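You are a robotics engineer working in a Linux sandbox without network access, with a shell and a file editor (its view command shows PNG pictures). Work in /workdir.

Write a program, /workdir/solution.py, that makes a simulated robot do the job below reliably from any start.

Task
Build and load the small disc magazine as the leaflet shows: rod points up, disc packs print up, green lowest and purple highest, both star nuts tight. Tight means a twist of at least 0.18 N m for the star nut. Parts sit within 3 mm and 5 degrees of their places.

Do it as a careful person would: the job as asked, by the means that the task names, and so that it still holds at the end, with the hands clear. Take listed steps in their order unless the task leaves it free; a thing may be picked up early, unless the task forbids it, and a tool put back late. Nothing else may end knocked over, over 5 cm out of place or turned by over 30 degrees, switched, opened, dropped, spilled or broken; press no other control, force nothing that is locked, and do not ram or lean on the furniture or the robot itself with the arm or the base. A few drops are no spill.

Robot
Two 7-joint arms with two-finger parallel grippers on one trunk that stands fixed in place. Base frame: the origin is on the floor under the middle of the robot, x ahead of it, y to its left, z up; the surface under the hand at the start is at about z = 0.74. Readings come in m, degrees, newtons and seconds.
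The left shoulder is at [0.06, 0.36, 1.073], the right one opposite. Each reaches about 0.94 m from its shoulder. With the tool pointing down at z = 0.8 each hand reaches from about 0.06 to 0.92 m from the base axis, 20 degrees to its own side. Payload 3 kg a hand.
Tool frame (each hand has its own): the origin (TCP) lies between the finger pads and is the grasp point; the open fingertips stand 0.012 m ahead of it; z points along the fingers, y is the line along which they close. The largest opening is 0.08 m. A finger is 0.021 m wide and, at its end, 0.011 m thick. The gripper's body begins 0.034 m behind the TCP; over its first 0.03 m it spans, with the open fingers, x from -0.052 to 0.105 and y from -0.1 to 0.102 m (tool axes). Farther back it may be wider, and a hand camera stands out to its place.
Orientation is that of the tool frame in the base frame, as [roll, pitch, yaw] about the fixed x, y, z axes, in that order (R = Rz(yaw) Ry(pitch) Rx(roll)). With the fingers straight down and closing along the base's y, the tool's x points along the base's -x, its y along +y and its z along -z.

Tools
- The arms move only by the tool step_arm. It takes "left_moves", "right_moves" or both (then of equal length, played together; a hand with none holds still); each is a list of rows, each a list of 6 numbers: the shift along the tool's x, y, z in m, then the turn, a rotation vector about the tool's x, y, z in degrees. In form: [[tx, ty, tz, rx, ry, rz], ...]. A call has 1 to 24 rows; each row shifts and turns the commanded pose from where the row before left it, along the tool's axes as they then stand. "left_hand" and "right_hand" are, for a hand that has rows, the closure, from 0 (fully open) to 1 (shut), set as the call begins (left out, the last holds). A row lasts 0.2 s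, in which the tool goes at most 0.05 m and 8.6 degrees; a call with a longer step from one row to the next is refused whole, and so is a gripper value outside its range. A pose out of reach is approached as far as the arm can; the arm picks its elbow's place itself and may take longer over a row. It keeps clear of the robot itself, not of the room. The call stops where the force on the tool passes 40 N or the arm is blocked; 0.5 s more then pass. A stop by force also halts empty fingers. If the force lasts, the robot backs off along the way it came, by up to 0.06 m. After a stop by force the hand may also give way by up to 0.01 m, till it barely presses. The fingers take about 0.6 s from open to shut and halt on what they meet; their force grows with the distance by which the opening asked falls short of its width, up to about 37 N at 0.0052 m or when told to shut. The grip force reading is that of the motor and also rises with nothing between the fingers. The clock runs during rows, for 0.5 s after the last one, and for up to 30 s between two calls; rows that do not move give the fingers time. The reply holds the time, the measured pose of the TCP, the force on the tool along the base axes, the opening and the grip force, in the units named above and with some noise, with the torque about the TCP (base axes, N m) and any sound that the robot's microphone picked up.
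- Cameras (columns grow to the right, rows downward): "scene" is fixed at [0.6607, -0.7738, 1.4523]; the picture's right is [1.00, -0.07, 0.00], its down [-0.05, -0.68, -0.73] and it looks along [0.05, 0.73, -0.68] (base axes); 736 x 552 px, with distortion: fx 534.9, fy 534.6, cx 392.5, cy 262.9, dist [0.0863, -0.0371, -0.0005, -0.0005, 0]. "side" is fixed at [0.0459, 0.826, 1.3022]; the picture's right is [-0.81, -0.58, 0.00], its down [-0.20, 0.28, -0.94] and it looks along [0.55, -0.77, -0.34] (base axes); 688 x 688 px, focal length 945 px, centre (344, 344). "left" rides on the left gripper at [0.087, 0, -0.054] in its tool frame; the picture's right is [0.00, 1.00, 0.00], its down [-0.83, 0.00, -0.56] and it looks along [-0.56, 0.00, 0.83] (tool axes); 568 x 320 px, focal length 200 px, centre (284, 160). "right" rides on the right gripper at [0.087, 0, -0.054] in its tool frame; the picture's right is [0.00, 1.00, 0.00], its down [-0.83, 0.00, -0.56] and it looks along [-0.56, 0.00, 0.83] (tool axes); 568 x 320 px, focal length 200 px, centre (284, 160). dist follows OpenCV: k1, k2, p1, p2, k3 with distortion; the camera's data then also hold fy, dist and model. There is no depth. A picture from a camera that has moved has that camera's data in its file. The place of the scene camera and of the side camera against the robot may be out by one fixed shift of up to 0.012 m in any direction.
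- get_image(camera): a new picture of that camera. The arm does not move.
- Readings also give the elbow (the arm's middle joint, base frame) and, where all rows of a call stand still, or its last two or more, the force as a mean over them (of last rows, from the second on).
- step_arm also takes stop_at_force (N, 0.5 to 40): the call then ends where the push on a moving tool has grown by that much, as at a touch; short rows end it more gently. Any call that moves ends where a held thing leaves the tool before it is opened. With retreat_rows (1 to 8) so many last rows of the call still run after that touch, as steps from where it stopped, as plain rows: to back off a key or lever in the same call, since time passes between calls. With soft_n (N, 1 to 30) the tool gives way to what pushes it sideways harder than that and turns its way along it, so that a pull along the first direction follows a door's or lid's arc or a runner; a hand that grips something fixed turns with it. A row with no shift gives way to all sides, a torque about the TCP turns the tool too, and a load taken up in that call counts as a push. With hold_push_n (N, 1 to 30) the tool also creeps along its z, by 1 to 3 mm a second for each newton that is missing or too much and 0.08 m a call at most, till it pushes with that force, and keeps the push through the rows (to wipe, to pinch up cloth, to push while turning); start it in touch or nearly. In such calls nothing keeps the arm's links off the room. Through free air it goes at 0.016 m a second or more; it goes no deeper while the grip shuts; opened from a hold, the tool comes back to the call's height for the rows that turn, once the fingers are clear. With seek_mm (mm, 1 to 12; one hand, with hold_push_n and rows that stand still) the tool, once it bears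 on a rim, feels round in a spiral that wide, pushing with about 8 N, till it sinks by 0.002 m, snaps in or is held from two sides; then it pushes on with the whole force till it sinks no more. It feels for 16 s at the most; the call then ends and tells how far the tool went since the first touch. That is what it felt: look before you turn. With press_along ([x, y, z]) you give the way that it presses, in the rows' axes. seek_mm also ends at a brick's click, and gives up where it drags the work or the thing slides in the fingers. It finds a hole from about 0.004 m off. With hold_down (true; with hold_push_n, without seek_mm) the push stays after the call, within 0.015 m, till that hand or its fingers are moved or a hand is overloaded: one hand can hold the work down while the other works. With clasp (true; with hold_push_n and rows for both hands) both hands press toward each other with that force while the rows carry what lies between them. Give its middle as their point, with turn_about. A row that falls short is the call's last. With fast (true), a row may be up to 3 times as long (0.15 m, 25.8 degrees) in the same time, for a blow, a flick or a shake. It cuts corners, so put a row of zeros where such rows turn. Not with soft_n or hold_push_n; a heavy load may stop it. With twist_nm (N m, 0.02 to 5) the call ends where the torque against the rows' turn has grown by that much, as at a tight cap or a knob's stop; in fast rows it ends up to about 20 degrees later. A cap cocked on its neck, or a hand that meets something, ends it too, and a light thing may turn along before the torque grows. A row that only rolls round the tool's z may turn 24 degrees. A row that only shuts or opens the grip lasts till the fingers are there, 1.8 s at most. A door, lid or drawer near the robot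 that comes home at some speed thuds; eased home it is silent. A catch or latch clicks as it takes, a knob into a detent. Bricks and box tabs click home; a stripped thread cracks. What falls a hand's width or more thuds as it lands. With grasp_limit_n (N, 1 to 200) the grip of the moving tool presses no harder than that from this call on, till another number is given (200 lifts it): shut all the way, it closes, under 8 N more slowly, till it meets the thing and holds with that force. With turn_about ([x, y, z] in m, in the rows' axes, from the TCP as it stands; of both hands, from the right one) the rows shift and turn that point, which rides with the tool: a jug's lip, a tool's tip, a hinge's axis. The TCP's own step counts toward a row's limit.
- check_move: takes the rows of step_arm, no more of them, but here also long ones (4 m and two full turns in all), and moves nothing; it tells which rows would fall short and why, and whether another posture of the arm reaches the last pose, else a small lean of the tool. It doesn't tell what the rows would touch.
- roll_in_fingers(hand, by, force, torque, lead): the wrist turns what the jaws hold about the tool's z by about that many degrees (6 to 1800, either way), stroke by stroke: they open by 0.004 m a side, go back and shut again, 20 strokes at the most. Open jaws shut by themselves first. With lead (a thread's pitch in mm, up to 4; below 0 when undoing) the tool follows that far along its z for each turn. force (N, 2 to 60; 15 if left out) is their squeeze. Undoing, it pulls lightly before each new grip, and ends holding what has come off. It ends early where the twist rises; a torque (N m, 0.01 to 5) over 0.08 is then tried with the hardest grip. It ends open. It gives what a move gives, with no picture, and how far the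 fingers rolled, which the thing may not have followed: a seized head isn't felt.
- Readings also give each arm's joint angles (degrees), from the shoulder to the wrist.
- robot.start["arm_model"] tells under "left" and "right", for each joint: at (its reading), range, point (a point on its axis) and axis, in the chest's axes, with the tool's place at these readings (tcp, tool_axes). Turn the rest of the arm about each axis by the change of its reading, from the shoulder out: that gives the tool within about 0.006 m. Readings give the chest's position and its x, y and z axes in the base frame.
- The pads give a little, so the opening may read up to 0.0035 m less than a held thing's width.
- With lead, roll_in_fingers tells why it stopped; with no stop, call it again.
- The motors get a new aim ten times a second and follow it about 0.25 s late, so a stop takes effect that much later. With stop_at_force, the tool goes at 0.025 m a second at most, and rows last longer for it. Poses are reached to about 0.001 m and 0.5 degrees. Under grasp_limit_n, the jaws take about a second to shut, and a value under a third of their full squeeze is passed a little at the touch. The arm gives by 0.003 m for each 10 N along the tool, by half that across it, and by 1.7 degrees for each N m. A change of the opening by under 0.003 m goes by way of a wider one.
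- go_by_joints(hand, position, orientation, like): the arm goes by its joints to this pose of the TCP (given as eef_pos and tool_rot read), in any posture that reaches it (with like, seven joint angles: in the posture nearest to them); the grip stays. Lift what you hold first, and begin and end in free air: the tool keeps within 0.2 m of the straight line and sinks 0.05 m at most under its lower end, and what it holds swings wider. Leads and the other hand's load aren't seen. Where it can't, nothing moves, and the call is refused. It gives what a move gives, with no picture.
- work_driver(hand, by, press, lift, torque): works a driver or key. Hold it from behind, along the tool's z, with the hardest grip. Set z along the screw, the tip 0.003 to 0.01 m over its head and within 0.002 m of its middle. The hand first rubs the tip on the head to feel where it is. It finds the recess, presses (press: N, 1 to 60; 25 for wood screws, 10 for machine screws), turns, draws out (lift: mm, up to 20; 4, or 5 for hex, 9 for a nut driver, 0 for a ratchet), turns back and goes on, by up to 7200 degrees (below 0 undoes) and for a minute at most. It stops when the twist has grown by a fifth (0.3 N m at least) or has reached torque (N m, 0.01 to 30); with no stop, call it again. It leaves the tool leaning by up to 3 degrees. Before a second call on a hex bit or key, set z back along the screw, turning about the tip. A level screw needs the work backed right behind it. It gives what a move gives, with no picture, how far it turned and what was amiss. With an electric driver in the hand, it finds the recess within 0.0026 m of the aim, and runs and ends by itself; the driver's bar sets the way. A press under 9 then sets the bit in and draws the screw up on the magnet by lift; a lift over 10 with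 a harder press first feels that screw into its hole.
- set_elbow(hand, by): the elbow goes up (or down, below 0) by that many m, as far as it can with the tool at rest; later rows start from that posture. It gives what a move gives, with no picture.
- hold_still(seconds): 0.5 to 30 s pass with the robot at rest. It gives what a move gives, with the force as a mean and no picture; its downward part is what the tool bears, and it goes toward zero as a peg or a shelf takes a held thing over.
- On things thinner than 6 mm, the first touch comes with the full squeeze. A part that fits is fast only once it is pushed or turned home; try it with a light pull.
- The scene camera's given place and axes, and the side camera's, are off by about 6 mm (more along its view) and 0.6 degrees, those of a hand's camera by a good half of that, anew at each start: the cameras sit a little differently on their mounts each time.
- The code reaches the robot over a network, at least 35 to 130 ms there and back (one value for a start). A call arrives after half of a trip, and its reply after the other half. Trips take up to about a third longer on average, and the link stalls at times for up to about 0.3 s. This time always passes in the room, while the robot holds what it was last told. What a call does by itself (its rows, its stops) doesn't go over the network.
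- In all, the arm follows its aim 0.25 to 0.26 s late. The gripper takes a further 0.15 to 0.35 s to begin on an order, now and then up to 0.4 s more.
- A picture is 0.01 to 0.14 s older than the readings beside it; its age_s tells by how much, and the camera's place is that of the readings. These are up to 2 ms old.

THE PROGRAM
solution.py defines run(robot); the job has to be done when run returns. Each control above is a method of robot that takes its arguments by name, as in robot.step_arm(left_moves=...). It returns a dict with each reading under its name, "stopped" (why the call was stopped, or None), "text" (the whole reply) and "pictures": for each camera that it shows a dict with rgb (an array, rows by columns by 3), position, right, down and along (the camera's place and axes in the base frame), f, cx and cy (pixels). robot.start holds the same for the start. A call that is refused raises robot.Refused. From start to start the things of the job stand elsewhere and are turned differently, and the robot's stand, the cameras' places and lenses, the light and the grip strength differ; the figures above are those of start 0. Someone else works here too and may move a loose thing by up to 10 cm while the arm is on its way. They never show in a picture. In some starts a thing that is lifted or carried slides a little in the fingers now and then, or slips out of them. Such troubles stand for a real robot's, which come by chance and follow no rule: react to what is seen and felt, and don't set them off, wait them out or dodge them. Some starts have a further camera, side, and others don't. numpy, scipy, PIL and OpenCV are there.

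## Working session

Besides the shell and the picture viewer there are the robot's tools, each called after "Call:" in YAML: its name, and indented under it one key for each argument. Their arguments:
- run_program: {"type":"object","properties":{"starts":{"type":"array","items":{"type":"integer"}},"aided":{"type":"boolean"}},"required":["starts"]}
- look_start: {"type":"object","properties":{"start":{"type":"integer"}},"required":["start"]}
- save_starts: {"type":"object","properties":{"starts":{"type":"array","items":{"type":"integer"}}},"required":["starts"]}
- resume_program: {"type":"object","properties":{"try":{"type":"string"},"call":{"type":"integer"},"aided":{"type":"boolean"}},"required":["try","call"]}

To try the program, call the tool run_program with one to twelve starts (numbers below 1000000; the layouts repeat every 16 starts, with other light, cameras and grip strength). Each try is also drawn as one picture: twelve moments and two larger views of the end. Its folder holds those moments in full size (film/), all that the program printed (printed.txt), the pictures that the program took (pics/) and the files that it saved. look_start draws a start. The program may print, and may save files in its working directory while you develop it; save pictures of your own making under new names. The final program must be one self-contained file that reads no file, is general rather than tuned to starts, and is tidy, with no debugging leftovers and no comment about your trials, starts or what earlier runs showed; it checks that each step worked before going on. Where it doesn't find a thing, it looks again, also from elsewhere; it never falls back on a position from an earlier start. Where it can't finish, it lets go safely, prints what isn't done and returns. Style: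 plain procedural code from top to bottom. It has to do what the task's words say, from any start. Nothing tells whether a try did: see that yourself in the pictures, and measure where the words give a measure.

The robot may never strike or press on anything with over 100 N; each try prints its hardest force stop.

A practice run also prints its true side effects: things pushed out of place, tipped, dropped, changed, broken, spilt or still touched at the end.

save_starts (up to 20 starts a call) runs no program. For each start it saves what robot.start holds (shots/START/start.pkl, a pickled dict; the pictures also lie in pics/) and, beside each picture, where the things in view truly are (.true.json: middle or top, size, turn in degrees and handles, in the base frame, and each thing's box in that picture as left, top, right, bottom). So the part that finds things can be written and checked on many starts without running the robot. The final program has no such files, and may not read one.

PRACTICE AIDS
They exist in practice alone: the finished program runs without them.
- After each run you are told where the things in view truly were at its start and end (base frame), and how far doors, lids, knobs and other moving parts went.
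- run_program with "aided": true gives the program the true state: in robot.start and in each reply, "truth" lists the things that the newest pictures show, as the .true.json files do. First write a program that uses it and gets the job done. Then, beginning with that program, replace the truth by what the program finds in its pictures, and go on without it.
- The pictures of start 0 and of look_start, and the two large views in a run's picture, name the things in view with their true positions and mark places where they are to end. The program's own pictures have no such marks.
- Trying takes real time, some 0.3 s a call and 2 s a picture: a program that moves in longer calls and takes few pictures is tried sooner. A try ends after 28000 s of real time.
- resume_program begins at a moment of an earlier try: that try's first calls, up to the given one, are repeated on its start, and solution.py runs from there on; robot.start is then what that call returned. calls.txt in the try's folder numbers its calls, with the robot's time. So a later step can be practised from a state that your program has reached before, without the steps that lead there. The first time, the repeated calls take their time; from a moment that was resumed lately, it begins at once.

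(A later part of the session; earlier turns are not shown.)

```bash
cd /workdir && cat p1.py p2.py
```

```text
"""Builds and loads the small disc magazine: lift cylinder, lift plate, four guide rods,
the green, red and purple disc packs, the ring plate and two star nuts."""
import functools
import itertools

import cv2
import numpy as np
from numpy.linalg import inv, norm
from scipy.spatial.transform import Rotation

# ---------------------------------------------------------------- the robot

HANDS = {"left": 1, "right": -1}
OTHER = {"left": "right", "right": "left"}
ARM, WRIST_OFFSET, HAND_LENGTH = 0.716, 0.088, 0.207
OPEN = 0.08
STILL = [0.0] * 6
UP = np.array([0, 0, 1.0])
DOWN = np.diag([-1.0, 1, -1, 1])

# ---------------------------------------------------------------- the parts

TABLE = 0.74
ROD_HOLES = [(x, y) for x in (0.018, -0.018) for y in (0.0255, -0.0255)]
POSTS = [(0, -0.052), (0, 0.052)]
ROD_TAPER = (0.096, 0.106), (1, 0.4)
BLOCK_HOLES = {"rod 1": -0.069, "rod 2": -0.023, "rod 3": 0.023, "rod 4": 0.069}
PACKS = ("green", "red", "purple")
LOOSE = ("block", "ring", *PACKS, "plate", "cylinder", "nut 1", "nut 2")
STEPS = ("cylinder", "plate", "rod", "rod", "rod", "rod", *PACKS, "ring", "nut", "nut")

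# How the colour changes across an outline, from outside to inside; ANY takes every change.
LIGHT, DARK, ANY = (0.4, 0.4, 0.4), (-0.4, -0.4, -0.4), (0, 0, 0)
PALE, BLUE, YELLOW, GREEN, RED, PURPLE = (-0.3, 0, 1), (-1, 0, 1), (1, 0, -1), (-1, 1, 0), (1, -1, 0), (0, -1, 1)

# Each part is a list of upright prisms: x, y, half length, half width, corner radius, foot, top, edge colour.
# A prism without height is an outline on a face that looks up; one without a colour is not looked for.
SHAPES = {
    "base": [(0, 0, 0.0497, 0.0897, 0.004, 0.0005, 0.007, DARK), (0, 0, 0.0341, 0.0662, 0.004, 0.0272, 0.0272, LIGHT),
             (0, 0, 0.0341, 0.0662, 0.004, 0.007, 0.0272, None), (0, 0, 0.0133, 0.0133, 0.0133, 0.0265, 0.0265, DARK)]
            + [(x, y, 0.0054, 0.0054, 0.0054, 0.0267, 0.0267, DARK) for x, y in ROD_HOLES]
            + [(x, y, 0.007, 0.007, 0.007, 0.07, 0.105, ANY) for x, y in POSTS]
            + [(x, y, 0.0027, 0.0027, 0.0027, 0.105, 0.1205, ANY) for x, y in POSTS],
    "block": [(0, 0, 0.095, 0.03, 0.004, 0.0274, 0.0274, PALE), (0, 0, 0.095, 0.03, 0.004, 0, 0.0274, None)],
    "rod": [(0, 0, 0.005, 0.005, 0.005, 0, 0.106, ANY)],
    "cylinder": [(0, 0, 0.0125, 0.0125, 0.0125, 0.001, 0.034, BLUE), (0, 0, 0.0089, 0.0089, 0.0089, 0.0355, 0.0355, YELLOW),
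                 (0, 0, 0.004, 0.004, 0.004, 0.037, 0.049, None)],
    "plate": [(0, 0, 0.0245, 0.0245, 0.0245, 0.0128, 0.0128, PALE), (0, 0, 0.0048, 0.0048, 0.0048, 0.0134, 0.0134, DARK),
              (0, 0, 0.0245, 0.0245, 0.0245, 0, 0.0134, None)],
    "green": [(0, 0, 0.0246, 0.0246, 0.0246, 0.0006, 0.0143, GREEN)],
    "red": [(0, 0, 0.0246, 0.0246, 0.0246, 0.0006, 0.0143, RED)],
    "purple": [(0, 0, 0.0246, 0.0246, 0.0246, 0.0006, 0.0143, PURPLE)],
    "ring": [(0, 0, 0.0286, 0.0656, 0.008, 0, 0.0091, DARK)],
    "nut": [(0, 0, 0.0135, 0.0135, 0.0135, 0.0065, 0.0172, RED), (0, 0, 0.0032, 0.0032, 0.0032, 0.0172, 0.0172, DARK),
            (0, 0, 0.0095, 0.0095, 0.0095, 0, 0.0065, None)],
}

# Colours as log(red / green) and log(blue / green), taken against the wood of the table.
HUES = {"wood": (0, 0), "grey": (-0.15, 0.29), "blue": (-0.32, 0.78), "green": (-0.68, -0.04),
        "red": (0.75, 0.24), "purple": (0.16, 0.83), "orange": (0.48, -0.34)}

state = {}


class Mishap(Exception):
    """A step went wrong and is to be begun again."""


class Stuck(Exception):
    """The job cannot be finished."""


def call(name, **arguments):
    reply = getattr(state["robot"], name)(**arguments)
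    if "left_eef_pos" in reply:
        state["reading"] = reply
    return reply


def reading(hand, name):
    return state["reading"][hand + "_" + name]


def kind_of(name):
    return name.split()[0]


# ---------------------------------------------------------------- geometry
# Frames are 4 x 4 matrices, or stacks of them. A part's origin is the middle of its underside.

def unit(vectors):
    return vectors / (norm(vectors, axis=-1, keepdims=True) + 1e-12)


def rotated(vectors):
    """Frames at the origin, turned by rotation vectors in degrees."""
    vectors = np.array(vectors, float)
    frames = np.tile(np.eye(4), vectors.shape[:-1] + (1, 1))
    frames[..., :3, :3] = Rotation.from_rotvec(vectors.reshape(-1, 3), degrees=True).as_matrix().reshape(vectors.shape + (3,))
    return frames


def turn(axis, degrees):
    return rotated(np.multiply.outer(degrees, np.eye(3)["xyz".index(axis)]))


def shifted(frames, by):
    offsets = np.zeros(np.shape(by)[:-1] + (4, 4))
    offsets[..., :3, 3] = by
    return frames + offsets


def upright(x, y, z=0.0, yaw=0.0):
    return shifted(turn("z", yaw), (x, y, z))


def at_height(frame, z):
    return shifted(frame, (z - frame[2, 3]) * UP)


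def heading(frames):
    return np.degrees(np.arctan2(frames[..., 1, 0], frames[..., 0, 0]))


def is_upright(frame):
    return frame[2, 2] > 0.9999


def carried(frames, points):
    return np.asarray(points) @ np.swapaxes(frames[..., :3, :3], -1, -2) + frames[..., None, :3, 3]


def outside(x, y, half_x, half_y, radius):
    """Signed distance from the outline of a rounded rectangle."""
    x, y = np.abs(x) - half_x + radius, np.abs(y) - half_y + radius
    return np.hypot(np.maximum(x, 0), np.maximum(y, 0)) + np.minimum(np.maximum(x, y), 0) - radius


@functools.cache
def rim(half_x, half_y, radius):
    """Points and outward normals along a rounded rectangle."""
    angles = np.linspace(0, 2 * np.pi, int(18 + 1000 * radius), endpoint=False)
    normals = np.c_[np.cos(angles), np.sin(angles)]
    if radius == half_x == half_y:
        return normals * radius, normals
    points, normals = [], []
    for side in (-1, 1):
        points += [(side * half_x, y) for y in np.linspace(-1, 1, int(600 * half_y)) * (half_y - radius)]
        normals += [(side, 0)] * (len(points) - len(normals))
        points += [(x, side * half_y) for x in np.linspace(-1, 1, int(600 * half_x)) * (half_x - radius)]
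        normals += [(0, side)] * (len(points) - len(normals))
    return np.array(points), np.array(normals, float)


@functools.cache
def skin(kind):
    """Points on the sides of a loose part."""
    points = []
    for _, _, half_x, half_y, radius, foot, top, _ in SHAPES[kind]:
        around = rim(half_x, half_y, radius)[0]
        if top > foot:
            points += [(*point, z) for index, z in enumerate(np.linspace(foot, top, int((top - foot) / 0.007) + 2))
                       for point in around[index % 4::4]]
    return np.array(points)


def tool_of(hand):
    angles = Rotation.from_euler("xyz", reading(hand, "tool_rot"), degrees=True)
    return shifted(rotated(angles.as_rotvec(degrees=True)), reading(hand, "eef_pos"))


def shoulder(hand):
    return np.add(state["robot"].start["chest position"], state["robot"].start["arm_model"][hand]["point"][0])


def bearing(hand, places):
    away = np.asarray(places)[..., :2] - shoulder(hand)[:2]
    return np.degrees(np.arctan2(away[..., 1], away[..., 0]))


def as_poses(hand, tools, last_joint=-45):
    """Tool frames as x, y, z, lean about x and y, and yaw on the turn that puts the last joint nearest to that angle."""
    axis = tools[..., :3, 2]
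    lean = unit(np.cross(axis, UP)) * np.degrees(np.arccos(np.clip(-axis[..., 2:], -1, 1)))
    middle = bearing(hand, tools[..., :3, 3]) + HANDS[hand] * last_joint
    yaw = middle + (heading(rotated(-lean) @ tools @ DOWN) - middle + 180) % 360 - 180
    return np.concatenate([tools[..., :3, 3], lean[..., :2], yaw[..., None]], -1)


def as_tools(poses):
    poses = np.asarray(poses, float)
    return shifted(rotated(poses[..., 3:] * (1, 1, 0)) @ turn("z", poses[..., 5]) @ DOWN, poses[..., :3])


def wrist(hand, tools):
    axis = tools[..., :3, 2]
    flange = tools[..., :3, 3] - HAND_LENGTH * axis
    return flange - WRIST_OFFSET * unit(np.cross(axis, np.cross(flange - shoulder(hand), axis)))


def spare_reach(hand, tools):
    return ARM - norm(wrist(hand, tools) - shoulder(hand), axis=-1)


def within_reach(hand, tools, spare):
    """The tool frames, drawn in toward the shoulder where the arm is too short for them."""
    inward = unit((shoulder(hand) - tools[..., :3, 3]) * (1, 1, 0))
    for _ in range(3):
        tools = shifted(tools, inward * np.maximum(spare - spare_reach(hand, tools), 0)[..., None])
    return tools


# ---------------------------------------------------------------- pictures

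def finger_corners(width):
    return [np.array([(x, side * (width / 2 + out), z) for x in (-0.0105, 0.0105)
                      for out, z in ((0, 0.012), (0.011, 0.012), (0, -0.034), (0.026, -0.034))]) for side in (-1, 1)]


def lens(view):
    """Place, axes and zoom of a view's camera, corrected by what is known of its mount."""
    mount = state["mounts"].get(view["hand"], np.zeros(7))
    return (view["position"] + view["axes"] @ mount[:3],
            view["axes"] @ Rotation.from_rotvec(mount[3:6]).as_matrix(), 1 + mount[6])


def project(view, points):
    eye, axes, zoom = lens(view)
    local = (points - eye) @ axes
    flat = local[..., :2] / np.maximum(local[..., 2:], 1e-3)
    square = np.minimum(np.sum(flat ** 2, -1, keepdims=True), 1)
    return view["centre"] + zoom * view["focal"] * flat * (1 + view["dist"][0] * square + view["dist"][1] * square ** 2)


def sample(image, pixels, method=cv2.INTER_LINEAR):
    return cv2.remap(image, np.float32(np.clip(pixels, -9, 9999)), None, method)


def paint(mask, view, points, margin):
    """Clears the part of a picture's mask that the hull of the points covers, with a margin in pixels."""
    hull = cv2.convexHull(np.int32(np.clip(project(view, points), -9999, 9999) + 0.5))
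    cv2.fillPoly(mask, [hull], 0)
    cv2.polylines(mask, [hull], True, 0, 2 * margin)


def as_view(hand, picture):
    rgb = np.float32(picture["rgb"])
    logs = np.log(rgb + 8)
    hue = (logs[..., [0, 2]] - logs[..., 1:2]).reshape(-1, 2)
    warm = (np.abs(hue[:, 0] - 0.18) < 0.17) & (np.abs(hue[:, 1] + 0.36) < 0.2)
    view = {"hand": hand, "maps": {}, "rgb": cv2.GaussianBlur(rgb, (0, 0), 0.7), "position": np.array(picture["position"]),
            "axes": Rotation.from_matrix(np.c_[picture["right"], picture["down"], picture["along"]]).as_matrix(),
            "focal": np.array([picture["f"], picture.get("fy", picture["f"])]), "dist": picture.get("dist", (0, 0)),
            "centre": np.array([picture["cx"], picture["cy"]]) - 0.5, "clear": np.zeros(rgb.shape[:2], np.float32),
            "wood": np.median(logs.reshape(-1, 3)[warm] if warm.any() else logs.reshape(-1, 3), axis=0)}
    view["clear"][2:-20, 2:-2] = 1
    for corners in finger_corners(reading(hand, "width")):
        paint(view["clear"], view, carried(tool_of(hand), corners), 3 if hand in state["mounts"] else 15)
    return view


def look(hand):
    return as_view(hand, call("get_image", camera=hand)["pictures"][hand])


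def colour_masks(view, rgb):
    """One mask for each colour, from pixels of that view."""
    logs = np.log(rgb + 8) - view["wood"]
    hue = logs[..., [0, 2]] - logs[..., 1:2]
    nearest = np.argmin([np.sum((hue - colour) ** 2, -1) for colour in HUES.values()], axis=0)
    black = (logs.mean(-1) < -0.75) & (nearest < 2)
    return dict({name: ~black & (nearest == index) for index, name in enumerate(HUES)}, black=black)


# ---------------------------------------------------------------- finding upright parts roughly, by colour and size

CELL = 0.003
MAP_X, MAP_Y = np.meshgrid(np.arange(0.42, 1.12, CELL), np.arange(-0.78, 0.78, CELL), indexing="ij")

# For each part: its colour, the height at which that is mapped, the turns to try and the least score.
SEARCH = {"base": ("black", 0.007, range(-90, 90, 6), 0.45), "block": ("grey", 0.02, range(0, 180, 6), 0.5),
          "ring": ("black", 0.007, range(0, 180, 6), 0.5), "plate": ("grey", 0.011, [0], 0.55),
          "cylinder": ("blue", 0.02, [0], 0.2), "nut": ("orange", 0.013, [0], 0.35),
          **{colour: (colour, 0.011, [0], 0.35) for colour in PACKS}}


def colour_maps(view, height):
    """The view as seen from straight above at that height over the table, as one mask for each colour."""
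    pixels = project(view, np.dstack([MAP_X, MAP_Y, np.full_like(MAP_X, TABLE + height)]))
    clear = sample(view["clear"], pixels) > 0.5
    return {name: np.float32(clear & mask) for name, mask in colour_masks(view, sample(view["rgb"], pixels)).items()}


def stencils(kind, yaw):
    """Weights that score a part's colour against its surroundings, and the band around the part."""
    size = SHAPES[kind][0][2:5]
    cells = int((np.hypot(*size[:2]) + 0.016) / CELL)
    across, along = np.mgrid[-cells:cells + 1, -cells:cells + 1] * CELL
    x, y = np.moveaxis(np.dstack([across, along]) @ turn("z", yaw)[:2, :2], -1, 0)
    edge = outside(x, y, *size)
    body, band = edge < -0.001, (edge > 0.004) & (edge < 0.016)
    core = {"base": outside(x, y, 0.0343, 0.0663, 0), "ring": np.hypot(x, y) - 0.021}.get(kind)
    if core is None:
        weights = body / body.sum() - band / band.sum()
    else:
        body, hole = body & (core > 0.002), core < -0.005
        weights = body / body.sum() - 0.6 * band / band.sum() - 0.6 * hole / hole.sum()
    return np.float32(weights), np.float32(band / band.sum())


def candidates(kind, view):
    """The likeliest places of a part on the table in one view, as (score, frame)."""
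    colour, height, yaws, least = SEARCH[kind]
    if height not in view["maps"]:
        view["maps"][height] = colour_maps(view, height)
    maps = view["maps"][height]
    scores = np.array([cv2.filter2D(maps[colour], -1, stencils(kind, yaw)[0], borderType=cv2.BORDER_CONSTANT) for yaw in yaws])
    best, found = scores.max(0), []
    for _ in range(8):
        cell = np.unravel_index(best.argmax(), best.shape)
        if best[cell] < least:
            break
        yaw = yaws[scores[:, cell[0], cell[1]].argmax()]
        band = stencils(kind, yaw)[1]
        wood = np.sum(band * cv2.getRectSubPix(maps["wood"], band.shape, (float(cell[1]), float(cell[0]))))
        if wood > 0.2:
            found.append((best[cell] + 0.2 * wood, upright(MAP_X[cell], MAP_Y[cell], TABLE, yaw)))
        best[np.hypot(MAP_X - MAP_X[cell], MAP_Y - MAP_Y[cell]) < 1.7 * max(SHAPES[kind][0][2:4])] = 0
    return found


# ---------------------------------------------------------------- the room that known things take up

def obstacles(without=()):
    """Rows of x, y, cosine and sine of the turn, half length, half width, corner radius and top for all known things."""
    rows = []
    for name, frame in state["things"].items():
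        if name not in without and is_upright(frame):
            rows += [[*carried(frame, [(x, y, 0)])[0, :2], *frame[:2, 0], *np.add(size, 0.0004), frame[2, 3] + top + 0.0007]
                     for x, y, *size, _, top, _ in SHAPES[kind_of(name)]]
        elif name not in without:
            rows += [[x, y, 1, 0, 0.004, 0.004, 0.004, z + 0.003] for x, y, z in carried(frame, skin(kind_of(name)))]
    return np.array(rows)


def offsets(points, prisms):
    """How far each point (columns) is beside each prism (rows), and how far above its top."""
    x, y, cos, sin, half_x, half_y, radius, top = prisms.T[:, :, None]
    x, y = points[:, 0] - x, points[:, 1] - y
    return outside(cos * x + sin * y, cos * y - sin * x, half_x, half_y, radius), points[:, 2] - top


def distances(points, prisms):
    side, above = offsets(points, prisms)
    return np.where((side > 0) & (above > 0), np.hypot(side, above), np.maximum(side, above))


def stands_on_table(frame):
    return is_upright(frame) and frame[2, 3] < TABLE + 0.001


# ---------------------------------------------------------------- fitting a part's outline to pictures

FREE = np.diag([0.005] * 3 + [0.1] * 3)


def outline(prisms, eye):
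    """Rows of point, outward normal, tangent and edge colour for a part seen from eye, in the part's frame."""
    rows = []
    for x, y, half_x, half_y, radius, foot, top, colour in prisms:
        points, normals = rim(half_x, half_y, radius)
        points = points + (x, y)
        facing = np.sum(normals * (eye[:2] - points), axis=1) > 0
        for height, side, seen in ((foot, -1, eye[2] < foot < top), (top, 1, eye[2] > top)):
            rows += [[*point, height, *normal * seen, side * (not seen), -normal[1], normal[0], 0, *colour]
                     for point, normal in zip(points[facing != seen], normals[facing != seen]) if foot < top or eye[2] > top]
        sight = eye[:2] - (x, y)
        if half_x == radius and top - foot > 0.011 and np.hypot(*sight) > 2 * radius:
            for side in (-1, 1):
                angle = np.arctan2(sight[1], sight[0]) + side * np.arccos(radius / np.hypot(*sight))
                rows += [[x + radius * np.cos(angle), y + radius * np.sin(angle), height, np.cos(angle), np.sin(angle), 0, 0, 0, 1, *colour]
                         for height in np.arange(foot + 0.002, top - 0.001, 0.003)]
    return np.array(rows).reshape(-1, 12)


def seen_outline(name, frame, view):
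    """The rows of a part's outline that a view shows. Off the bare table its edges may have any colour, and may be hidden."""
    eye, prisms = lens(view)[0], SHAPES[kind_of(name)]
    local_eye = carried(inv(frame), [eye])[0]
    if stands_on_table(frame):
        rows = outline([prism for prism in prisms if prism[-1]], local_eye)
    else:
        rows = outline([(*prism[:-1], ANY) for prism in prisms], local_eye)
        ahead = rows[:, :3] + np.multiply.outer((0.002, 0.005, 0.01, 0.02, 0.035), unit(local_eye - rows[:, :3]))
        ahead = ahead.reshape(-1, 3)
        hidden = distances(carried(frame, ahead), obstacles([name])).min(0) < -0.001
        for _, _, half_x, half_y, radius, foot, top, _ in prisms:
            hidden |= (outside(*ahead.T[:2], half_x, half_y, radius) < -0.001) & (ahead[:, 2] > foot) & (ahead[:, 2] < top)
        rows = rows[~hidden.reshape(5, -1).any(0)]
    if kind_of(name) == "rod":
        rows[:, :2] *= np.interp(rows[:, 2:3], *ROD_TAPER)
    return rows[sample(view["clear"], project(view, carried(frame, rows[None, :, :3])))[0] > 0.5] if len(rows) else rows


def edge_profiles(name, frame, view, span):
    """Outline points, their pixels, the ways across the outline, and the edge strength up to span pixels from it."""
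    rows = seen_outline(name, frame, view)
    if len(rows) < 8:
        return None
    pixels = project(view, carried(frame, rows[:, :3]))
    outward, along = (project(view, carried(frame, rows[:, :3] + 1e-4 * rows[:, k:k + 3])) - pixels for k in (3, 6))
    across = unit(along[:, ::-1] * (-1, 1))
    across *= np.sign(np.sum(across * outward, axis=1, keepdims=True))
    steps = np.arange(-4 * span - 2, 4 * span + 3) / 4
    colours = sample(view["rgb"], pixels[:, None] + across[:, None] * steps[:, None], cv2.INTER_CUBIC)
    change = (colours[:, :-4] - colours[:, 4:]) * 100 / np.exp(view["wood"].mean())
    any_change = 1.4 * norm(change - 0.88 * change.mean(-1, keepdims=True), axis=-1)
    strength = np.where(rows[:, 9:].any(1)[:, None], np.sum(change * rows[:, None, 9:], -1), any_change)
    return rows[:, :3], pixels, across, strength


def matches(name, frame, view, span):
    """The edges found near the outline: view, part points, pixels, ways across and the share of points that lie on one."""
    profiles = edge_profiles(name, frame, view, span)
    if profiles is None:
        return view, np.zeros((0, 3)), np.zeros((0, 2)), np.zeros((0, 2)), 0.0
    points, pixels, across, strength = profiles
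    peak = np.clip(strength.argmax(1), 1, strength.shape[1] - 2)
    before, top, after = (strength[np.arange(len(peak)), peak + k] for k in (-1, 0, 1))
    offset = (peak + 0.5 * (before - after) / np.minimum(before - 2 * top + after, -1e-6)) / 4 - span
    good = (top > 2.5) & (top >= before) & (top >= after)
    return view, points[good], (pixels + across * offset[:, None])[good], across[good], np.mean(good & (np.abs(offset) < 1.2))


def level_evidence(name, frame, view):
    """How strong the edges are at those parts of the outline that tell a part's height."""
    profiles = edge_profiles(name, frame, view, 1)
    if profiles is None:
        return 0.0
    points, _, across, strength = profiles
    weights = np.sum(unit(project(view, carried(shifted(frame, -0.001 * UP), points)) - profiles[1]) * across, 1) ** 2
    return weights @ np.sqrt(np.clip(strength.max(1), 0, 20)) / max(weights.sum(), 1)


def slopes(view, points, across, pivot):
    """How far edge points move across the outline, in pixels, for each shift and turn about the pivot."""
    pixels = project(view, points)
    shift = np.stack([np.sum((project(view, points + 1e-5 * axis) - pixels) * across, 1) / 1e-5 for axis in np.eye(3)], axis=1)
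    return np.c_[shift, np.cross(points - pivot, shift)]


def displaced(frames, twists):
    """Frames shifted, and turned about their origins, by twists in metres and radians."""
    moved = rotated(np.degrees(twists[..., 3:])) @ shifted(frames, -frames[..., :3, 3])
    return shifted(moved, frames[..., :3, 3] + twists[..., :3])


def adjust(frame, sights, freedom, hands=()):
    """Moves the frame along the twists in freedom, and the camera mounts of the given hands, onto the matched edges."""
    spread = np.array([0.005] * 3 + [0.008] * 3 + [0.003])
    for _ in range(5):
        design, misses = [], []
        for view, points, found, across, _ in sights:
            points = carried(frame, points)
            pixels = project(view, points)
            eye, axes, _ = lens(view)
            seen = slopes(view, points, across, eye)
            mount = np.c_[-seen[:, :3] @ axes, -seen[:, 3:] @ axes, np.sum((pixels - view["centre"]) * across, 1)] * spread
            design.append(np.hstack([slopes(view, points, across, frame[:3, 3]) @ freedom.T]
                                    + [mount * (view["hand"] == hand) for hand in hands]))
            misses.append(np.sum((found - pixels) * across, 1))
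        design, misses = np.vstack(design), np.concatenate(misses)
        if not len(misses):
            break
        weighted = design.T / (0.25 + misses ** 2 * min(1, 0.25 / np.median(misses ** 2 + 1e-6)))
        so_far = np.concatenate([np.zeros(len(freedom))] + [state["mounts"][hand] / spread for hand in hands])
        step = np.linalg.solve(weighted @ design + np.eye(len(so_far)), weighted @ misses - so_far)
        frame = displaced(frame, step[:len(freedom)] @ freedom)
        for hand, change in zip(hands, step[len(freedom):].reshape(-1, 7)):
            state["mounts"][hand] += change * spread
    return frame


def is_round(name):
    return kind_of(name) not in ("base", "block", "ring")


def level_freedom(name, frame):
    """The ways in which a part can move without changing its height or tilt, as twists of a likely size."""
    return np.diag([0.01, 0.01, 0, 0, 0, 0.0 if is_round(name) and is_upright(frame) else 0.1])[[0, 1, 5]]


def fit(name, frame, view, search=0.6):
    """The frame near the given one at which the part's outline lies on edges, and the share of it that does."""
    span, freedom = 14, level_freedom(name, frame)
    profiles = edge_profiles(name, frame, view, span)
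    if profiles is None:
        return frame, 0.0
    points, _, across, strength = profiles
    strength = np.sqrt(np.clip(cv2.blur(np.float32(strength), (5, 1)), 0, 30))
    strength[:, [0, -1]] = 0
    steps = np.linspace(-search, search, 25)
    trials = np.stack(np.meshgrid(steps, steps, steps[::3] * freedom[2].any()), -1).reshape(-1, 3) @ freedom
    moves = np.clip(trials @ slopes(view, carried(frame, points), across, frame[:3, 3]).T, -span, span)
    frame = displaced(frame, trials[strength[np.arange(len(points)), np.int32(4 * (moves + span) + 0.5)].sum(1).argmax()])
    frame = fit_all(name, frame, [view], freedom)
    return frame, support_of(name, frame, [view])


def fit_all(name, frame, views, freedom):
    """The frame moved, along the twists in freedom, onto the edges close by in all the views."""
    for span in (3, 2, 2):
        frame = adjust(frame, [matches(name, frame, view, span) for view in views], freedom)
    return frame


def support_of(name, frame, views):
    return np.mean([matches(name, frame, view, 2)[-1] for view in views])
```

```bash
cd /workdir && cat p3.py
```

```text
# ---------------------------------------------------------------- the room that a hand takes up

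GAP = 0.004


def ball_box(low, high, radius):
    """Balls (x, y, z, radius) that line the inside of a box."""
    ranges = [np.linspace(a + radius, b - radius, int((b - a - 2 * radius) / (1.4 * radius)) + 2) for a, b in zip(low, high)]
    grid = np.stack(np.meshgrid(*ranges), -1).reshape(-1, 3)
    grid = grid[((grid == grid.min(0)) | (grid == grid.max(0))).any(1)]
    return np.c_[grid, np.full(len(grid), radius)]


BODY = np.vstack([ball_box((-0.031, -0.1, -0.075), (0.031, 0.102, -0.034), 0.007),
                  ball_box((-0.052, -0.016, -0.09), (-0.03, 0.016, -0.045), 0.006),
                  ball_box((0.075, -0.0135, -0.085), (0.11, 0.0135, -0.048), 0.006),
                  np.linspace((0.03, 0, -0.095, 0.007), (0.085, 0, -0.064, 0.007), 8),
                  [(0, side * 0.054, -0.08, 0.0555) for side in (-1, 1)], [(0, side * 0.04, -0.148, 0.04) for side in (-1, 1)],
                  [(0, 0, -0.078, 0.042), (0, 0, -0.112, 0.061)], np.linspace((0, 0, -0.15, 0.048), (0, 0, -0.24, 0.055), 4)])
FINGER = np.array([(x, out, z, 0.003) for x in np.linspace(-0.0075, 0.0075, 4) for z in np.linspace(0.009, -0.034, 9)
                   for out in (0.003, 0.009 + 0.33 * (0.009 - z))])

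# Balls of wrist and forearm: how far inward along the sixth joint's axis, how far back along the forearm, and radius.
FOREARM = np.array([(-0.005, 0, 0.058), (0.04, 0, 0.058), (0.08, 0, 0.058),
                    (0.075, 0.06, 0.04), (0.075, 0.12, 0.04), (0.06, 0.18, 0.04), (0.01, 0.24, 0.06)])


def arm_balls(hand, tools, width, chosen=slice(None)):
    """Balls that fill the fingers and the hand (or the chosen ones of them), then the wrist and the forearm."""
    finger = FINGER + (0, width / 2, 0, 0)
    balls = np.vstack([finger, finger * (1, -1, 1, 1), BODY])[chosen]
    joint, axis = wrist(hand, tools), tools[..., :3, 2]
    forearm = unit(unit(joint - shoulder(hand)) - 0.27 * UP)
    inward = HANDS[hand] * unit(np.cross(axis, forearm))
    link = (joint + tools[..., :3, 3] - HAND_LENGTH * axis) / 2
    arm = np.stack([link] + [joint + out * inward - back * forearm for out, back, _ in FOREARM], -2)
    centres = np.concatenate([carried(tools, balls[:, :3]), arm], -2)
    radii = np.r_[balls[:, 3], 0.055, FOREARM[:, 2]]
    return np.concatenate([centres, np.broadcast_to(radii[:, None], centres.shape[:-1] + (1,))], -1)


def as_balls(points, radius):
    return np.concatenate([points, np.full_like(points[..., :1], radius)], -1)


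def leaflet_gap(balls):
    x, y, z, radius = balls.T
    return 0.85 * (np.interp(y, MAP_Y[0], state["far edge"]) - x) + 0.5 * (z - TABLE) - radius - 0.005


def gaps_of(balls, prisms):
    """The distance of each ball from the things on the table and from the leaflet, up to 2 cm."""
    gaps = np.minimum(leaflet_gap(balls), 0.02)
    low = balls[:, 2] - balls[:, 3] < prisms[:, -1].max() + 0.02
    gaps[low] = np.minimum(gaps[low], distances(balls[low], prisms).min(0) - balls[low, 3])
    return gaps


def room(hand, tool, width, prisms):
    """The least distance of the arm from the things on the table and from the leaflet, and of the hand's body from the table."""
    balls = arm_balls(hand, tool, width)
    return min(gaps_of(balls, prisms).min(), (balls[:, 2] - balls[:, 3])[2 * len(FINGER):].min() - TABLE - 0.004)


def lift_needed(balls, prisms, margin=0.015):
    """How far balls have to rise to pass over the things, the leaflet and the table."""
    side, above = offsets(balls, prisms)
    wanted = balls[:, 3] + margin
    over = np.where(side < wanted, np.sqrt(np.maximum(wanted ** 2 - np.maximum(side, 0) ** 2, 0)) - above, 0)
    return max(over.max(), 2 * (margin - leaflet_gap(balls).min()), TABLE + 0.035 - (balls[:, 2] - balls[:, 3]).min())


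# ---------------------------------------------------------------- moving

TRAVEL_HEIGHT = 0.93


def pose_of(hand):
    return as_poses(hand, tool_of(hand), reading(hand, "joint angles")[6])


def check_hold():
    held = state["held"]
    if held and reading(held["hand"], "width") < held["width"] - 0.003:
        state["missing"][held["name"]] = tool_of(held["hand"]) @ held["frame"]
        state["held"] = None
        raise Mishap("The %s slipped out of the fingers." % held["name"])


def spaced(way, step, angle):
    """The way of poses in even steps of at most that length and angle."""
    change = np.diff(way, axis=0)
    effort = np.maximum(norm(change[:, :3], axis=1) / step, (norm(change[:, 3:5], axis=1) + np.abs(change[:, 5])) / angle)
    effort = np.r_[0, np.cumsum(effort + 1e-9)]
    marks = np.linspace(0, effort[-1], int(effort[-1]) + 2)
    return np.column_stack([np.interp(marks, effort, column) for column in way.T])


def line(hand, goal):
    """Poses along a line from the tool to the goal, bent inward where that would be out of reach."""
    way = np.linspace(pose_of(hand), as_poses(hand, goal), 60)
    spare = min(0.02, *spare_reach(hand, as_tools(way[[0, -1]]))) - 0.002
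    way[1:-1, :3] = within_reach(hand, as_tools(way[1:-1]), spare)[:, :3, 3]
    return way


def follow(hand, way, step, rest=2, **options):
    """Moves the tool along a way of poses. True if it touched something while feeling for it."""
    tools = as_tools(spaced(way, step, min(8, 300 * step)))
    steps = inv(tools[:-1]) @ tools[1:]
    rows = np.c_[steps[:, :3, 3], Rotation.from_matrix(steps[:, :3, :3]).as_rotvec(degrees=True)].tolist() + [STILL] * rest
    for first in range(0, len(rows), 24):
        stopped = call("step_arm", **{hand + "_moves": rows[first:first + 24]}, **options)["stopped"]
        check_hold()
        if stopped and "stop_at_force" not in options:
            raise Mishap("The %s arm was stopped: %s" % (hand, stopped))
        if stopped:
            return True
    return False


def move(hand, goal, step=0.04, rest=2, **options):
    return follow(hand, line(hand, goal), step, rest, **options)


def feel_to(hand, goal, force, step=0.005):
    """Moves the tool gently to the goal, or till it touches something. True if it touched."""
    return move(hand, goal, step, 0, stop_at_force=force)


def settle(hand, tool, point=(0, 0, 0), tolerance=0.0003):
    """Works off the error that a move leaves, so that a point riding with the tool is where that frame would put it."""
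    for gain in (1, 0.7, 0.7, 0.7, 0.7):
        now = pose_of(hand)
        error = as_poses(hand, tool) - now
        if np.abs(error[3:]).max() < 0.45:
            error = np.r_[(carried(tool, [point]) - carried(tool_of(hand), [point]))[0], 0, 0, 0]
            if np.hypot(*error[:2]) < tolerance and abs(error[2]) < 0.0008:
                return
        if norm(error[:3]) > 0.015:
            raise Mishap("The %s arm fell short of its aim." % hand)
        if follow(hand, np.array([now, now + gain * error]), 0.04, stop_at_force=8):
            return


def set_jaws(hand, width):
    call("step_arm", **{hand + "_moves": [STILL], hand + "_hand": float(np.clip(1 - width / OPEN, 0, 1))})


def rise(hand, z=TRAVEL_HEIGHT):
    """Lifts the tool straight up, slowly at first."""
    if tool_of(hand)[2, 3] < z - 0.02:
        move(hand, shifted(tool_of(hand), 0.02 * UP), 0.007, 0)
        move(hand, within_reach(hand, at_height(tool_of(hand), z), 0), 0.025, 1)


def park(hand):
    goal = upright(0.5, 0.42 * HANDS[hand], 1.05) @ DOWN
    if norm((tool_of(hand) - goal)[:3, 3]) > 0.03:
        rise(hand)
        move(hand, goal, rest=0)


def make_way(hand, goal):
    """Parks the other hand if it is near the goal of this one, or near the middle."""
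    other = OTHER[hand]
    if HANDS[other] * (tool_of(other) - goal)[1, 3] < 0.45 or HANDS[other] * tool_of(other)[1, 3] < 0.25:
        park(other)


def look_from(hand, goal):
    """Goes over everything on the table to a pose high above it, opens the fingers and takes a picture."""
    rise(hand, min(goal[2, 3], TRAVEL_HEIGHT))
    make_way(hand, goal)
    move(hand, within_reach(hand, goal, 0.005), **{hand + "_hand": 0.0})
    return look(hand)


def check_slide():
    """Looks whether the held part has slid down in the fingers, and notes how it is held now."""
    held = state["held"]
    tool, view = tool_of(held["hand"]), look(held["hand"])
    frames = shifted(tool @ held["frame"], np.outer(np.arange(0.001, -0.025, -0.001), UP))
    evidence = np.array([level_evidence(held["name"], frame, view) for frame in frames])
    print("DBG slide", held["name"], evidence.argmax() - 1, evidence.max().round(2), evidence[:3].max().round(2))
    if evidence.max() > max(2, 1.2 * evidence[:3].max()):
        held["frame"] = squared(inv(tool) @ frames[evidence.argmax()])


def clear_way(goal):
    """Poses that take the held part to the goal of the tool or over it, no higher than it takes to clear everything."""
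    held, prisms = state["held"], obstacles()
    hand, points = held["hand"], skin(kind_of(held["name"]))
    way = spaced(line(hand, goal), 0.008, 3)
    part_balls = as_balls(carried(as_tools(way) @ held["frame"], points), 0.006)
    heights = way[:, 2] + [lift_needed(np.vstack([arm_balls(hand, tool, held["width"]), balls]), prisms)
                           for tool, balls in zip(as_tools(way), part_balls)]
    heights = cv2.dilate(heights[None], np.ones((1, 7), np.uint8))[0]
    way[:, 2] = np.minimum(np.maximum.accumulate(heights), np.maximum.accumulate(heights[::-1])[::-1])
    return way


def carry(goal):
    """Lifts the held part and carries it over the goal of the tool, watching how it lies in the fingers."""
    hand = state["held"]["hand"]
    rise(hand, clear_way(goal)[0, 2])
    make_way(hand, goal)
    check_slide()
    follow(hand, np.vstack([pose_of(hand), clear_way(goal)]), 0.02)
    check_slide()


def approach(hand, tool, width, prisms, height):
    """Comes down from above to that height over a tool frame, feeling its way where the hand has little room."""
    lift = height
    while tool[2, 3] + lift < tool_of(hand)[2, 3] - 0.01 and room(hand, shifted(tool, lift * UP), width, prisms) < 0.012:
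        lift += 0.01
    move(hand, shifted(tool, lift * UP), 0.02)
    if lift > height:
        settle(hand, shifted(tool, lift * UP), tolerance=0.0008)
        if feel_to(hand, at_height(tool_of(hand), tool[2, 3] + height), 4):
            raise Mishap("The %s hand met something on its way down." % hand)
```

```bash
cd /workdir && cat p4.py
```

```text
# ---------------------------------------------------------------- knowing where things are

def covers(name, frame, point):
    x, y, _ = carried(inv(frame), [point])[0]
    return outside(x, y, *SHAPES[kind_of(name)][0][2:5]) < 0.006


def block_hole(rod):
    return state["things"]["block"] @ upright(BLOCK_HOLES[rod], 0, 0.008)


def note(name, frame):
    """Records where a thing is; the rods that still stand in the block go with it."""
    state["things"][name] = frame
    if name == "block":
        for rod in state["in block"]:
            state["things"][rod] = block_hole(rod)


def best_find(name, views):
    """Where the views show an upright part that is not one of the other known things, or None."""
    kind, finds = kind_of(name), []
    for view in views:
        for score, frame in candidates(kind, view)[:4]:
            frame, support = fit(name, frame, view, 1.0)
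            taken = any(covers(other, place, frame[:3, 3]) for other, place in state["things"].items() if other not in BLOCK_HOLES)
            if support > 0.5 and score + support > SEARCH[kind][3] + 0.85 and not taken:
                finds.append((score + support - norm(frame[:2, 3] - view["position"][:2]) / 2, frame))
    return max(finds, key=lambda find: find[0])[1] if finds else None


def survey(x=0.64, pitch=2):
    stops = (("left", 0.40), ("left", 0.12), ("right", -0.44), ("right", -0.16))
    return [look_from(hand, upright(x, y, 1.03) @ turn("y", pitch) @ DOWN) for hand, y in stops]


def views_around(hand, place):
    """Close views of a place from all sides."""
    views = []
    for yaw, pitch, z in ((60, 0, 0.92), (0, -20, 0.93), (-15, 0, 0.91), (-90, 0, 0.91), (-170, 20, 0.92), (-90, 0, 0.98)):
        tool = upright(*place[:2], z, bearing(hand, place) + HANDS[hand] * yaw) @ turn("y", pitch) @ DOWN
        views.append(look_from(hand, shifted(tool, (*-tool[:2, 2] * (z - TABLE - 0.03) - (0.1 * (z > 0.95), 0), 0))))
    return views


def calibrate(hand, base, views):
    """Looks at the base from all sides, and so finds the mount of the hand's camera and the base as that arm sees it."""
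    views = [view for view in views if view["hand"] == hand] + views_around(hand, base[:3, 3])
    state["mounts"][hand] = np.zeros(7)
    for reach in (1.5, 0.5, 0.5, 0.2, 0.2):
        fits = [(*fit("base", base, view, reach), view) for view in views]
        least = min(0.5, np.median([support for _, support, _ in fits]))
        sights = [matches("base", frame, view, 2) for frame, support, view in fits if support >= least]
        base = adjust(base, sights, level_freedom("base", base), [hand])
    print("DBG base", hand, base[:3, 3].round(4), round(heading(base), 2), round(support_of("base", base, views), 2), (state["mounts"][hand] * 1000).round(1))
    if support_of("base", base, views) < 0.6:
        raise Mishap("The %s hand's pictures of the base do not agree." % hand)
    state["bases"][hand] = state["things"]["base"] = base


def map_table(views):
    """Notes where bare wood is seen, and where it ends at the foot of the leaflet."""
    maps = [colour_maps(view, 0.0) for view in views]
    wood = np.max([cv2.morphologyEx(masks["wood"], cv2.MORPH_OPEN, np.ones((5, 5), np.uint8)) for masks in maps], axis=0)
    seen = np.max([sum(masks.values()) for masks in maps], axis=0)
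    state["bare"] = cv2.distanceTransform(np.uint8(wood), cv2.DIST_L2, 5) * CELL
    blocked = cv2.morphologyEx(seen - wood, cv2.MORPH_OPEN, np.ones((25, 11), np.uint8)) > 0
    edge = np.where(blocked & (MAP_X > (MAP_X * wood).max(0)) & (wood.mean(0) > 0.25), MAP_X, MAP_X.max()).min(0)
    state["far edge"] = cv2.erode(edge[None], np.ones((1, 21), np.uint8))[0]


def find(names, views):
    """Finds upright parts in the views; for those that are not found there, it looks again from elsewhere."""
    for other_look in ((0.64, 2), (0.74, -12), (0.58, 14), None):
        for name in names:
            frame = None if name in state["things"] else best_find(name, views)
            if frame is not None:
                note(name, frame)
        missing = [name for name in names if name not in state["things"]]
        if not missing:
            return
        views = survey(*other_look) if other_look else []
    raise Stuck("Not found: %s." % ", ".join(missing))


def find_everything():
    state.update(things={}, mounts={})
    views = survey()
    find(["base"], views)
    for hand in HANDS:
        calibrate(hand, state["things"]["base"], views)
    for view in views:
        view["maps"].clear()
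    map_table(views)
    find(LOOSE, views)
    return True


def give_up_place(name):
    state["in block"].discard(name)
    state["missing"][name] = state["things"].pop(name)
    raise Mishap("The %s is not seen where it should be." % name)


def measure(name, view):
    """Checks in a view that a loose part is about where it was thought to be, and notes the exact place of an upright one."""
    thing = "block" if name in state["in block"] else name
    frame, support = fit(thing, state["things"][thing], view)
    print("DBG measure", name, ((frame - state["things"][thing])[:2, 3] * 1000).round(1), round(support, 2))
    if support < (0.72 if thing == "block" else 0.45):
        give_up_place(thing)
    if is_upright(frame):
        note(thing, frame)
    elif norm((frame - state["things"][thing])[:3, 3]) > 0.006:
        give_up_place(thing)
    if thing != name and matches(name, state["things"][name], view, 3)[-1] < 0.3:
        give_up_place(name)


# ---------------------------------------------------------------- finding a part that may lie in any way

def middle_of(kind):
    """The frame at the middle of a part's main prism, in the part's frame."""
    return upright(0, 0, np.mean(SHAPES[kind][0][5:7]))


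def turned_over(kind, frame):
    return frame @ middle_of(kind) @ turn("y", 180) @ inv(middle_of(kind))


def without_known(view):
    """The view with the outlines of the known things blanked out."""
    for name, frame in state["things"].items():
        rows = outline([(*prism[:-1], ANY) for prism in SHAPES[kind_of(name)]], carried(inv(frame), [lens(view)[0]])[0])
        for ends in carried(frame, rows[:, None, :3] + rows[:, None, 6:9] * [[-0.002], [0.002]]):
            paint(view["clear"], view, ends, 1)
    return view


def clues(kind, view, blur):
    """For each pixel: the edge through it, as cosine and sine of twice its direction, and how well its colour suits the part."""
    if (kind, blur) not in view["maps"]:
        x, y = (cv2.Sobel(view["rgb"], -1, k, 1 - k, scale=12.5 / np.exp(view["wood"].mean())) for k in (1, 0))
        edges = np.dstack([np.sum(x * x - y * y, -1), np.sum(2 * x * y, -1)]) / (np.sum(x * x + y * y, -1, keepdims=True) + 25)
        masks = colour_masks(view, view["rgb"])
        own = masks["grey"] | masks["black"] if kind == "rod" else masks[SEARCH[kind][0]]
        image = np.dstack([edges * np.sqrt(1 + blur ** 2 / 2), 1.5 * own - 0.5 - 0.5 * masks["wood"]]) * view["clear"][..., None]
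        view["maps"][kind, blur] = cv2.GaussianBlur(np.float32(image), (0, 0), blur)
    return view["maps"][kind, blur]


def intrusion(kind, middles):
    """How deep a part with its middle at each of these frames would be in the table, the leaflet or another thing."""
    core = carried(middles, [(0, 0, z) for z in (np.linspace(-0.048, 0.048, 7) if kind == "rod" else [0])])
    if kind == "rod":
        core[..., 2] = np.where(np.abs(middles[:, 2:3, 2]) > 0.9, np.maximum(core[..., 2], middles[:, 2:3, 3] - 0.015), core[..., 2])
    thinnest = min(SHAPES[kind][0][2], np.ptp(SHAPES[kind][0][5:7]) / 2)
    gaps = gaps_of(as_balls(core.reshape(-1, 3), thinnest), obstacles()).reshape(len(core), -1).min(1)
    lowest = carried(middles, skin(kind)[::3] - middle_of(kind)[:3, 3])[..., 2].min(1)
    before = np.interp(middles[:, 1, 3], MAP_Y[0], state["far edge"]) - middles[:, 0, 3]
    return np.maximum(-np.min([gaps, lowest - TABLE, before - 0.005], axis=0) - 0.0025, 0)


def likeness(kind, middles, views, blur):
    """How well the views show the part's main prism with its middle at each of these frames."""
    rows = outline([(*SHAPES[kind][0][:-1], ANY)], np.array([0.1, 0.1 * (kind == "ring"), 0.3]))
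    rows = rows[np.linspace(0, len(rows) - 1, 36).astype(int)]
    points = rows[:, :3] - middle_of(kind)[:3, 3]
    scores = 0
    for view in views:
        eye = np.einsum("ni,nij->nj", lens(view)[0] - middles[:, :3, 3], middles[:, :3, :3])
        if is_round(kind):
            facing = middles @ turn("z", np.degrees(np.arctan2(eye[:, 1], eye[:, 0])))
            eye[:, :2] = 1
        else:
            facing = middles.copy()
        facing[:, :3, :3] *= np.sign(eye)[:, None]
        pixels = project(view, carried(facing, points))
        across = unit(project(view, carried(facing, points + 0.001 * rows[:, 6:9])) - pixels)[..., ::-1] * (-1, 1)
        across *= np.sign(np.sum(across * (pixels - pixels.mean(1, keepdims=True)), -1, keepdims=True))
        inner, edge, outer = (sample(clues(kind, view, blur), pixels + step * across) for step in (-2.5, 0, 2.5))
        x, y = np.moveaxis(across, -1, 0)
        scores += np.mean(edge[..., 0] * (x * x - y * y) + edge[..., 1] * 2 * x * y
                          + 0.5 * inner[..., 2] - 0.25 * np.maximum(outer[..., 2], 0), 1)
    return scores / len(views) - 100 * intrusion(kind, middles)


def along_edges(points, views):
    """Frames at the points, with their z along the line that agrees best with the edges there in all views."""
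    planes = 0.02 * np.diag(UP)
    for view in views:
        eye, axes, _ = lens(view)
        cos, sin, _ = sample(clues("rod", view, 3), project(view, points.reshape(200, -1, 3))).reshape(-1, 3).T
        angle = np.arctan2(sin, cos) / 2
        normals = unit(np.cross(points - eye, np.c_[-np.sin(angle), np.cos(angle)] @ axes[:, :2].T))
        planes = planes + np.hypot(cos, sin)[:, None, None] * normals[:, :, None] * normals[:, None]
    lines = np.linalg.eigh(planes)[1][..., 0]
    return shifted(rotated(180 * unit(lines + UP)), points)


def likely_frames(kind, views, low, high):
    """The likeliest frames of a part in a box: random ones where the colour suits, each bettered by trial."""
    random = np.random.default_rng(0)
    points = random.uniform(low, high, (600, 500, 3))
    suits = sum(sample(clues(kind, view, 1.5), project(view, points))[..., 2] for view in views).ravel()
    points = points.reshape(-1, 3)[suits > max(0.5 * suits.max(), 0)]
    points = np.vstack([chunk[distances(chunk, obstacles()).min(0) > 0.002] for chunk in np.array_split(points, 20)])
    if not len(points):
        return []
    points = random.choice(points, 40000)
    turns = rotated(Rotation.from_quat(random.normal(size=(len(points), 4))).as_rotvec(degrees=True))
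    middles = along_edges(points, views) if kind == "rod" else shifted(turns, points) @ upright(0, 0.04 * (kind == "ring"))
    scores = np.concatenate([likeness(kind, chunk, views, 3) for chunk in np.array_split(middles, 20)])
    size = norm(skin(kind) - middle_of(kind)[:3, 3], axis=1).max()
    for count, rounds, blur in ((1500, 12, 3), (300, 30, 1.5), (80, 50, 0.7)):
        middles = middles[np.argsort(-scores)[:count]]
        scores = likeness(kind, middles, views, blur)
        for _ in range(rounds):
            twists = random.normal(size=(count, 6)) * random.uniform(0, 0.0015 * blur, (count, 1)) / np.repeat([1, size], 3)
            trials = displaced(middles, twists)
            better = likeness(kind, trials, views, blur)
            middles, scores = np.where((better > scores)[:, None, None], trials, middles), np.maximum(better, scores)
    found = []
    for middle in middles[np.argsort(-scores)]:
        if all(norm((middle - other)[:3, 3]) > 0.008 or abs(middle[:3, 2] @ other[:3, 2]) < 0.96 for other in found):
            found.append(middle)
    return [middle @ inv(middle_of(kind)) for middle in found[:4]]


def print_shown(frame, view):
    """Above zero if the face of a pack that a view shows is as the frame has it: printed on top, blank below."""
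    toward = unit(lens(view)[0] - frame[:3, 3]) @ frame[:3, 2]
    x, y = np.mgrid[-0.013:0.013:14j, -0.013:0.013:14j]
    pixels = project(view, carried(frame, np.dstack([x, y, np.full_like(x, 0.015 * (toward > 0))])))
    return toward * np.mean(sample(view["clear"], pixels) * (colour_masks(view, sample(view["rgb"], pixels))["grey"] - 0.05))


def refined(name, frame, views, freedom):
    """The frame fitted to the edges in the views, with the right end up."""
    kind = kind_of(name)
    frame = fit_all(name, frame, views, freedom)
    ends = [frame, turned_over(kind, frame)]
    if kind in PACKS:
        return max(ends, key=lambda end: sum(print_shown(end, view) for view in views))
    if kind in ("plate", "ring") or (kind == "rod" and abs(frame[2, 2]) > 0.9):
        return max(ends, key=lambda end: end[2, 2])
    slides = np.arange(-0.03, 0.0301, 0.002) if kind == "rod" else np.arange(-0.003, 0.0031, 0.001)
    ends = [max((end @ upright(0, 0, slide) for slide in slides), key=lambda end: support_of(name, end, views)) for end in ends]
    return max((fit_all(name, end, views, freedom) for end in ends), key=lambda end: support_of(name, end, views))


def at_rest(kind, frame, ground=TABLE):
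    """The frame tipped onto the nearest side and set on the ground at that height."""
    tilt = np.degrees(np.arccos(np.clip(frame[2, 2], -1, 1)))
    tip = np.radians(90 * round(tilt / 90) - tilt) * unit(np.cross(UP, frame[:3, 2]))
    frame = displaced(frame @ middle_of(kind), np.r_[0, 0, 0, tip]) @ inv(middle_of(kind))
    return shifted(frame, (ground - carried(frame, skin(kind))[:, 2].min()) * UP)


def ground_under(kind, frame):
    """The height of the highest thing under a part."""
    prisms = obstacles()
    side, above = offsets(carried(frame, skin(kind)), prisms)
    return (prisms[((side < -0.002) & (above > 0)).any(1), -1] - 0.0007).max(initial=TABLE)


def likeliest(name, hand, views, place):
    """The frame near a place that the views support best, and that support. Seats and level rests are preferred."""
    kind, views = kind_of(name), [without_known(view) for view in views]
    homes = list(seats(kind, hand).values()) + ([block_hole(name)] if kind == "rod" else [])
    finds = [(support_of(name, home, views) + 0.1, home) for home in homes]
    for rough in likely_frames(kind, views, (*place[:2] - 0.11, TABLE), (*place[:2] + 0.11, TABLE + 0.14)):
        free = refined(name, rough, views, FREE)
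        ground = ground_under(kind, free)
        level = at_rest(kind, free, ground)
        level = at_rest(kind, refined(name, level, views, level_freedom(name, level)), ground)
        finds += [(support_of(name, frame, views) + bonus - 50 * intrusion(kind, frame[None] @ middle_of(kind))[0], frame)
                  for frame, bonus in ((free, 0), (level, 0.05))]
    print("DBG supports", name, np.round([find[0] for find in finds], 2))
    return max(finds, key=lambda find: find[0])


def hints(name, views):
    """Places where single views from afar show something like the part, likeliest first."""
    kind, places = kind_of(name), []
    finds = [(support_of(name, fit_all(name, frame, [view], FREE), [view]), (frame @ middle_of(kind))[:3, 3]) for view in map(without_known, views)
             for frame in likely_frames(kind, [view], (0.5, view["position"][1] - 0.33, TABLE), (1.05, view["position"][1] + 0.33, TABLE + 0.02))]
    print("DBG hints", [(round(float(support), 2), place.round(2)[:2].tolist()) for support, place in sorted(finds, key=lambda find: -find[0])[:8]])
    for _, place in sorted(finds, key=lambda find: -find[0]):
        if all(norm(place - other) > 0.07 for other in places):
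            places.append(place)
    return places


def search(name):
    """Finds a part that has slipped or has been moved: near its last place, else anywhere on the table."""
    kind, last = kind_of(name), state["missing"][name]
    if name == "block":
        find([name], survey())
        return state["things"][name] @ turn("z", 180 * (state["things"][name][:2, 0] @ last[:2, 0] < 0))
    places, surveyed = [(last @ middle_of(kind))[:3, 3]], False
    for _ in range(8):
        place = places.pop(0)
        hand = max(HANDS, key=lambda hand: spare_reach(hand, upright(*place) @ DOWN))
        support, frame = likeliest(name, hand, views_around(hand, place), place)
        middle = (frame @ middle_of(kind))[:3, 3]
        print("DBG search", name, place.round(3), round(support, 2), middle.round(4), frame[:3, 2].round(3))
        if support > 0.6 and norm((middle - place)[:2]) < 0.04:
            return frame
        if support > 0.45 and norm((middle - place)[:2]) >= 0.04:
            places.insert(0, middle)
        if not places and not surveyed:
            places = hints(name, survey())[:3] + [state["things"][thing][:3, 3] for thing in ("base", "block")]
            surveyed = True
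        if not places:
            break
    raise Stuck("The %s is not found." % name)
```

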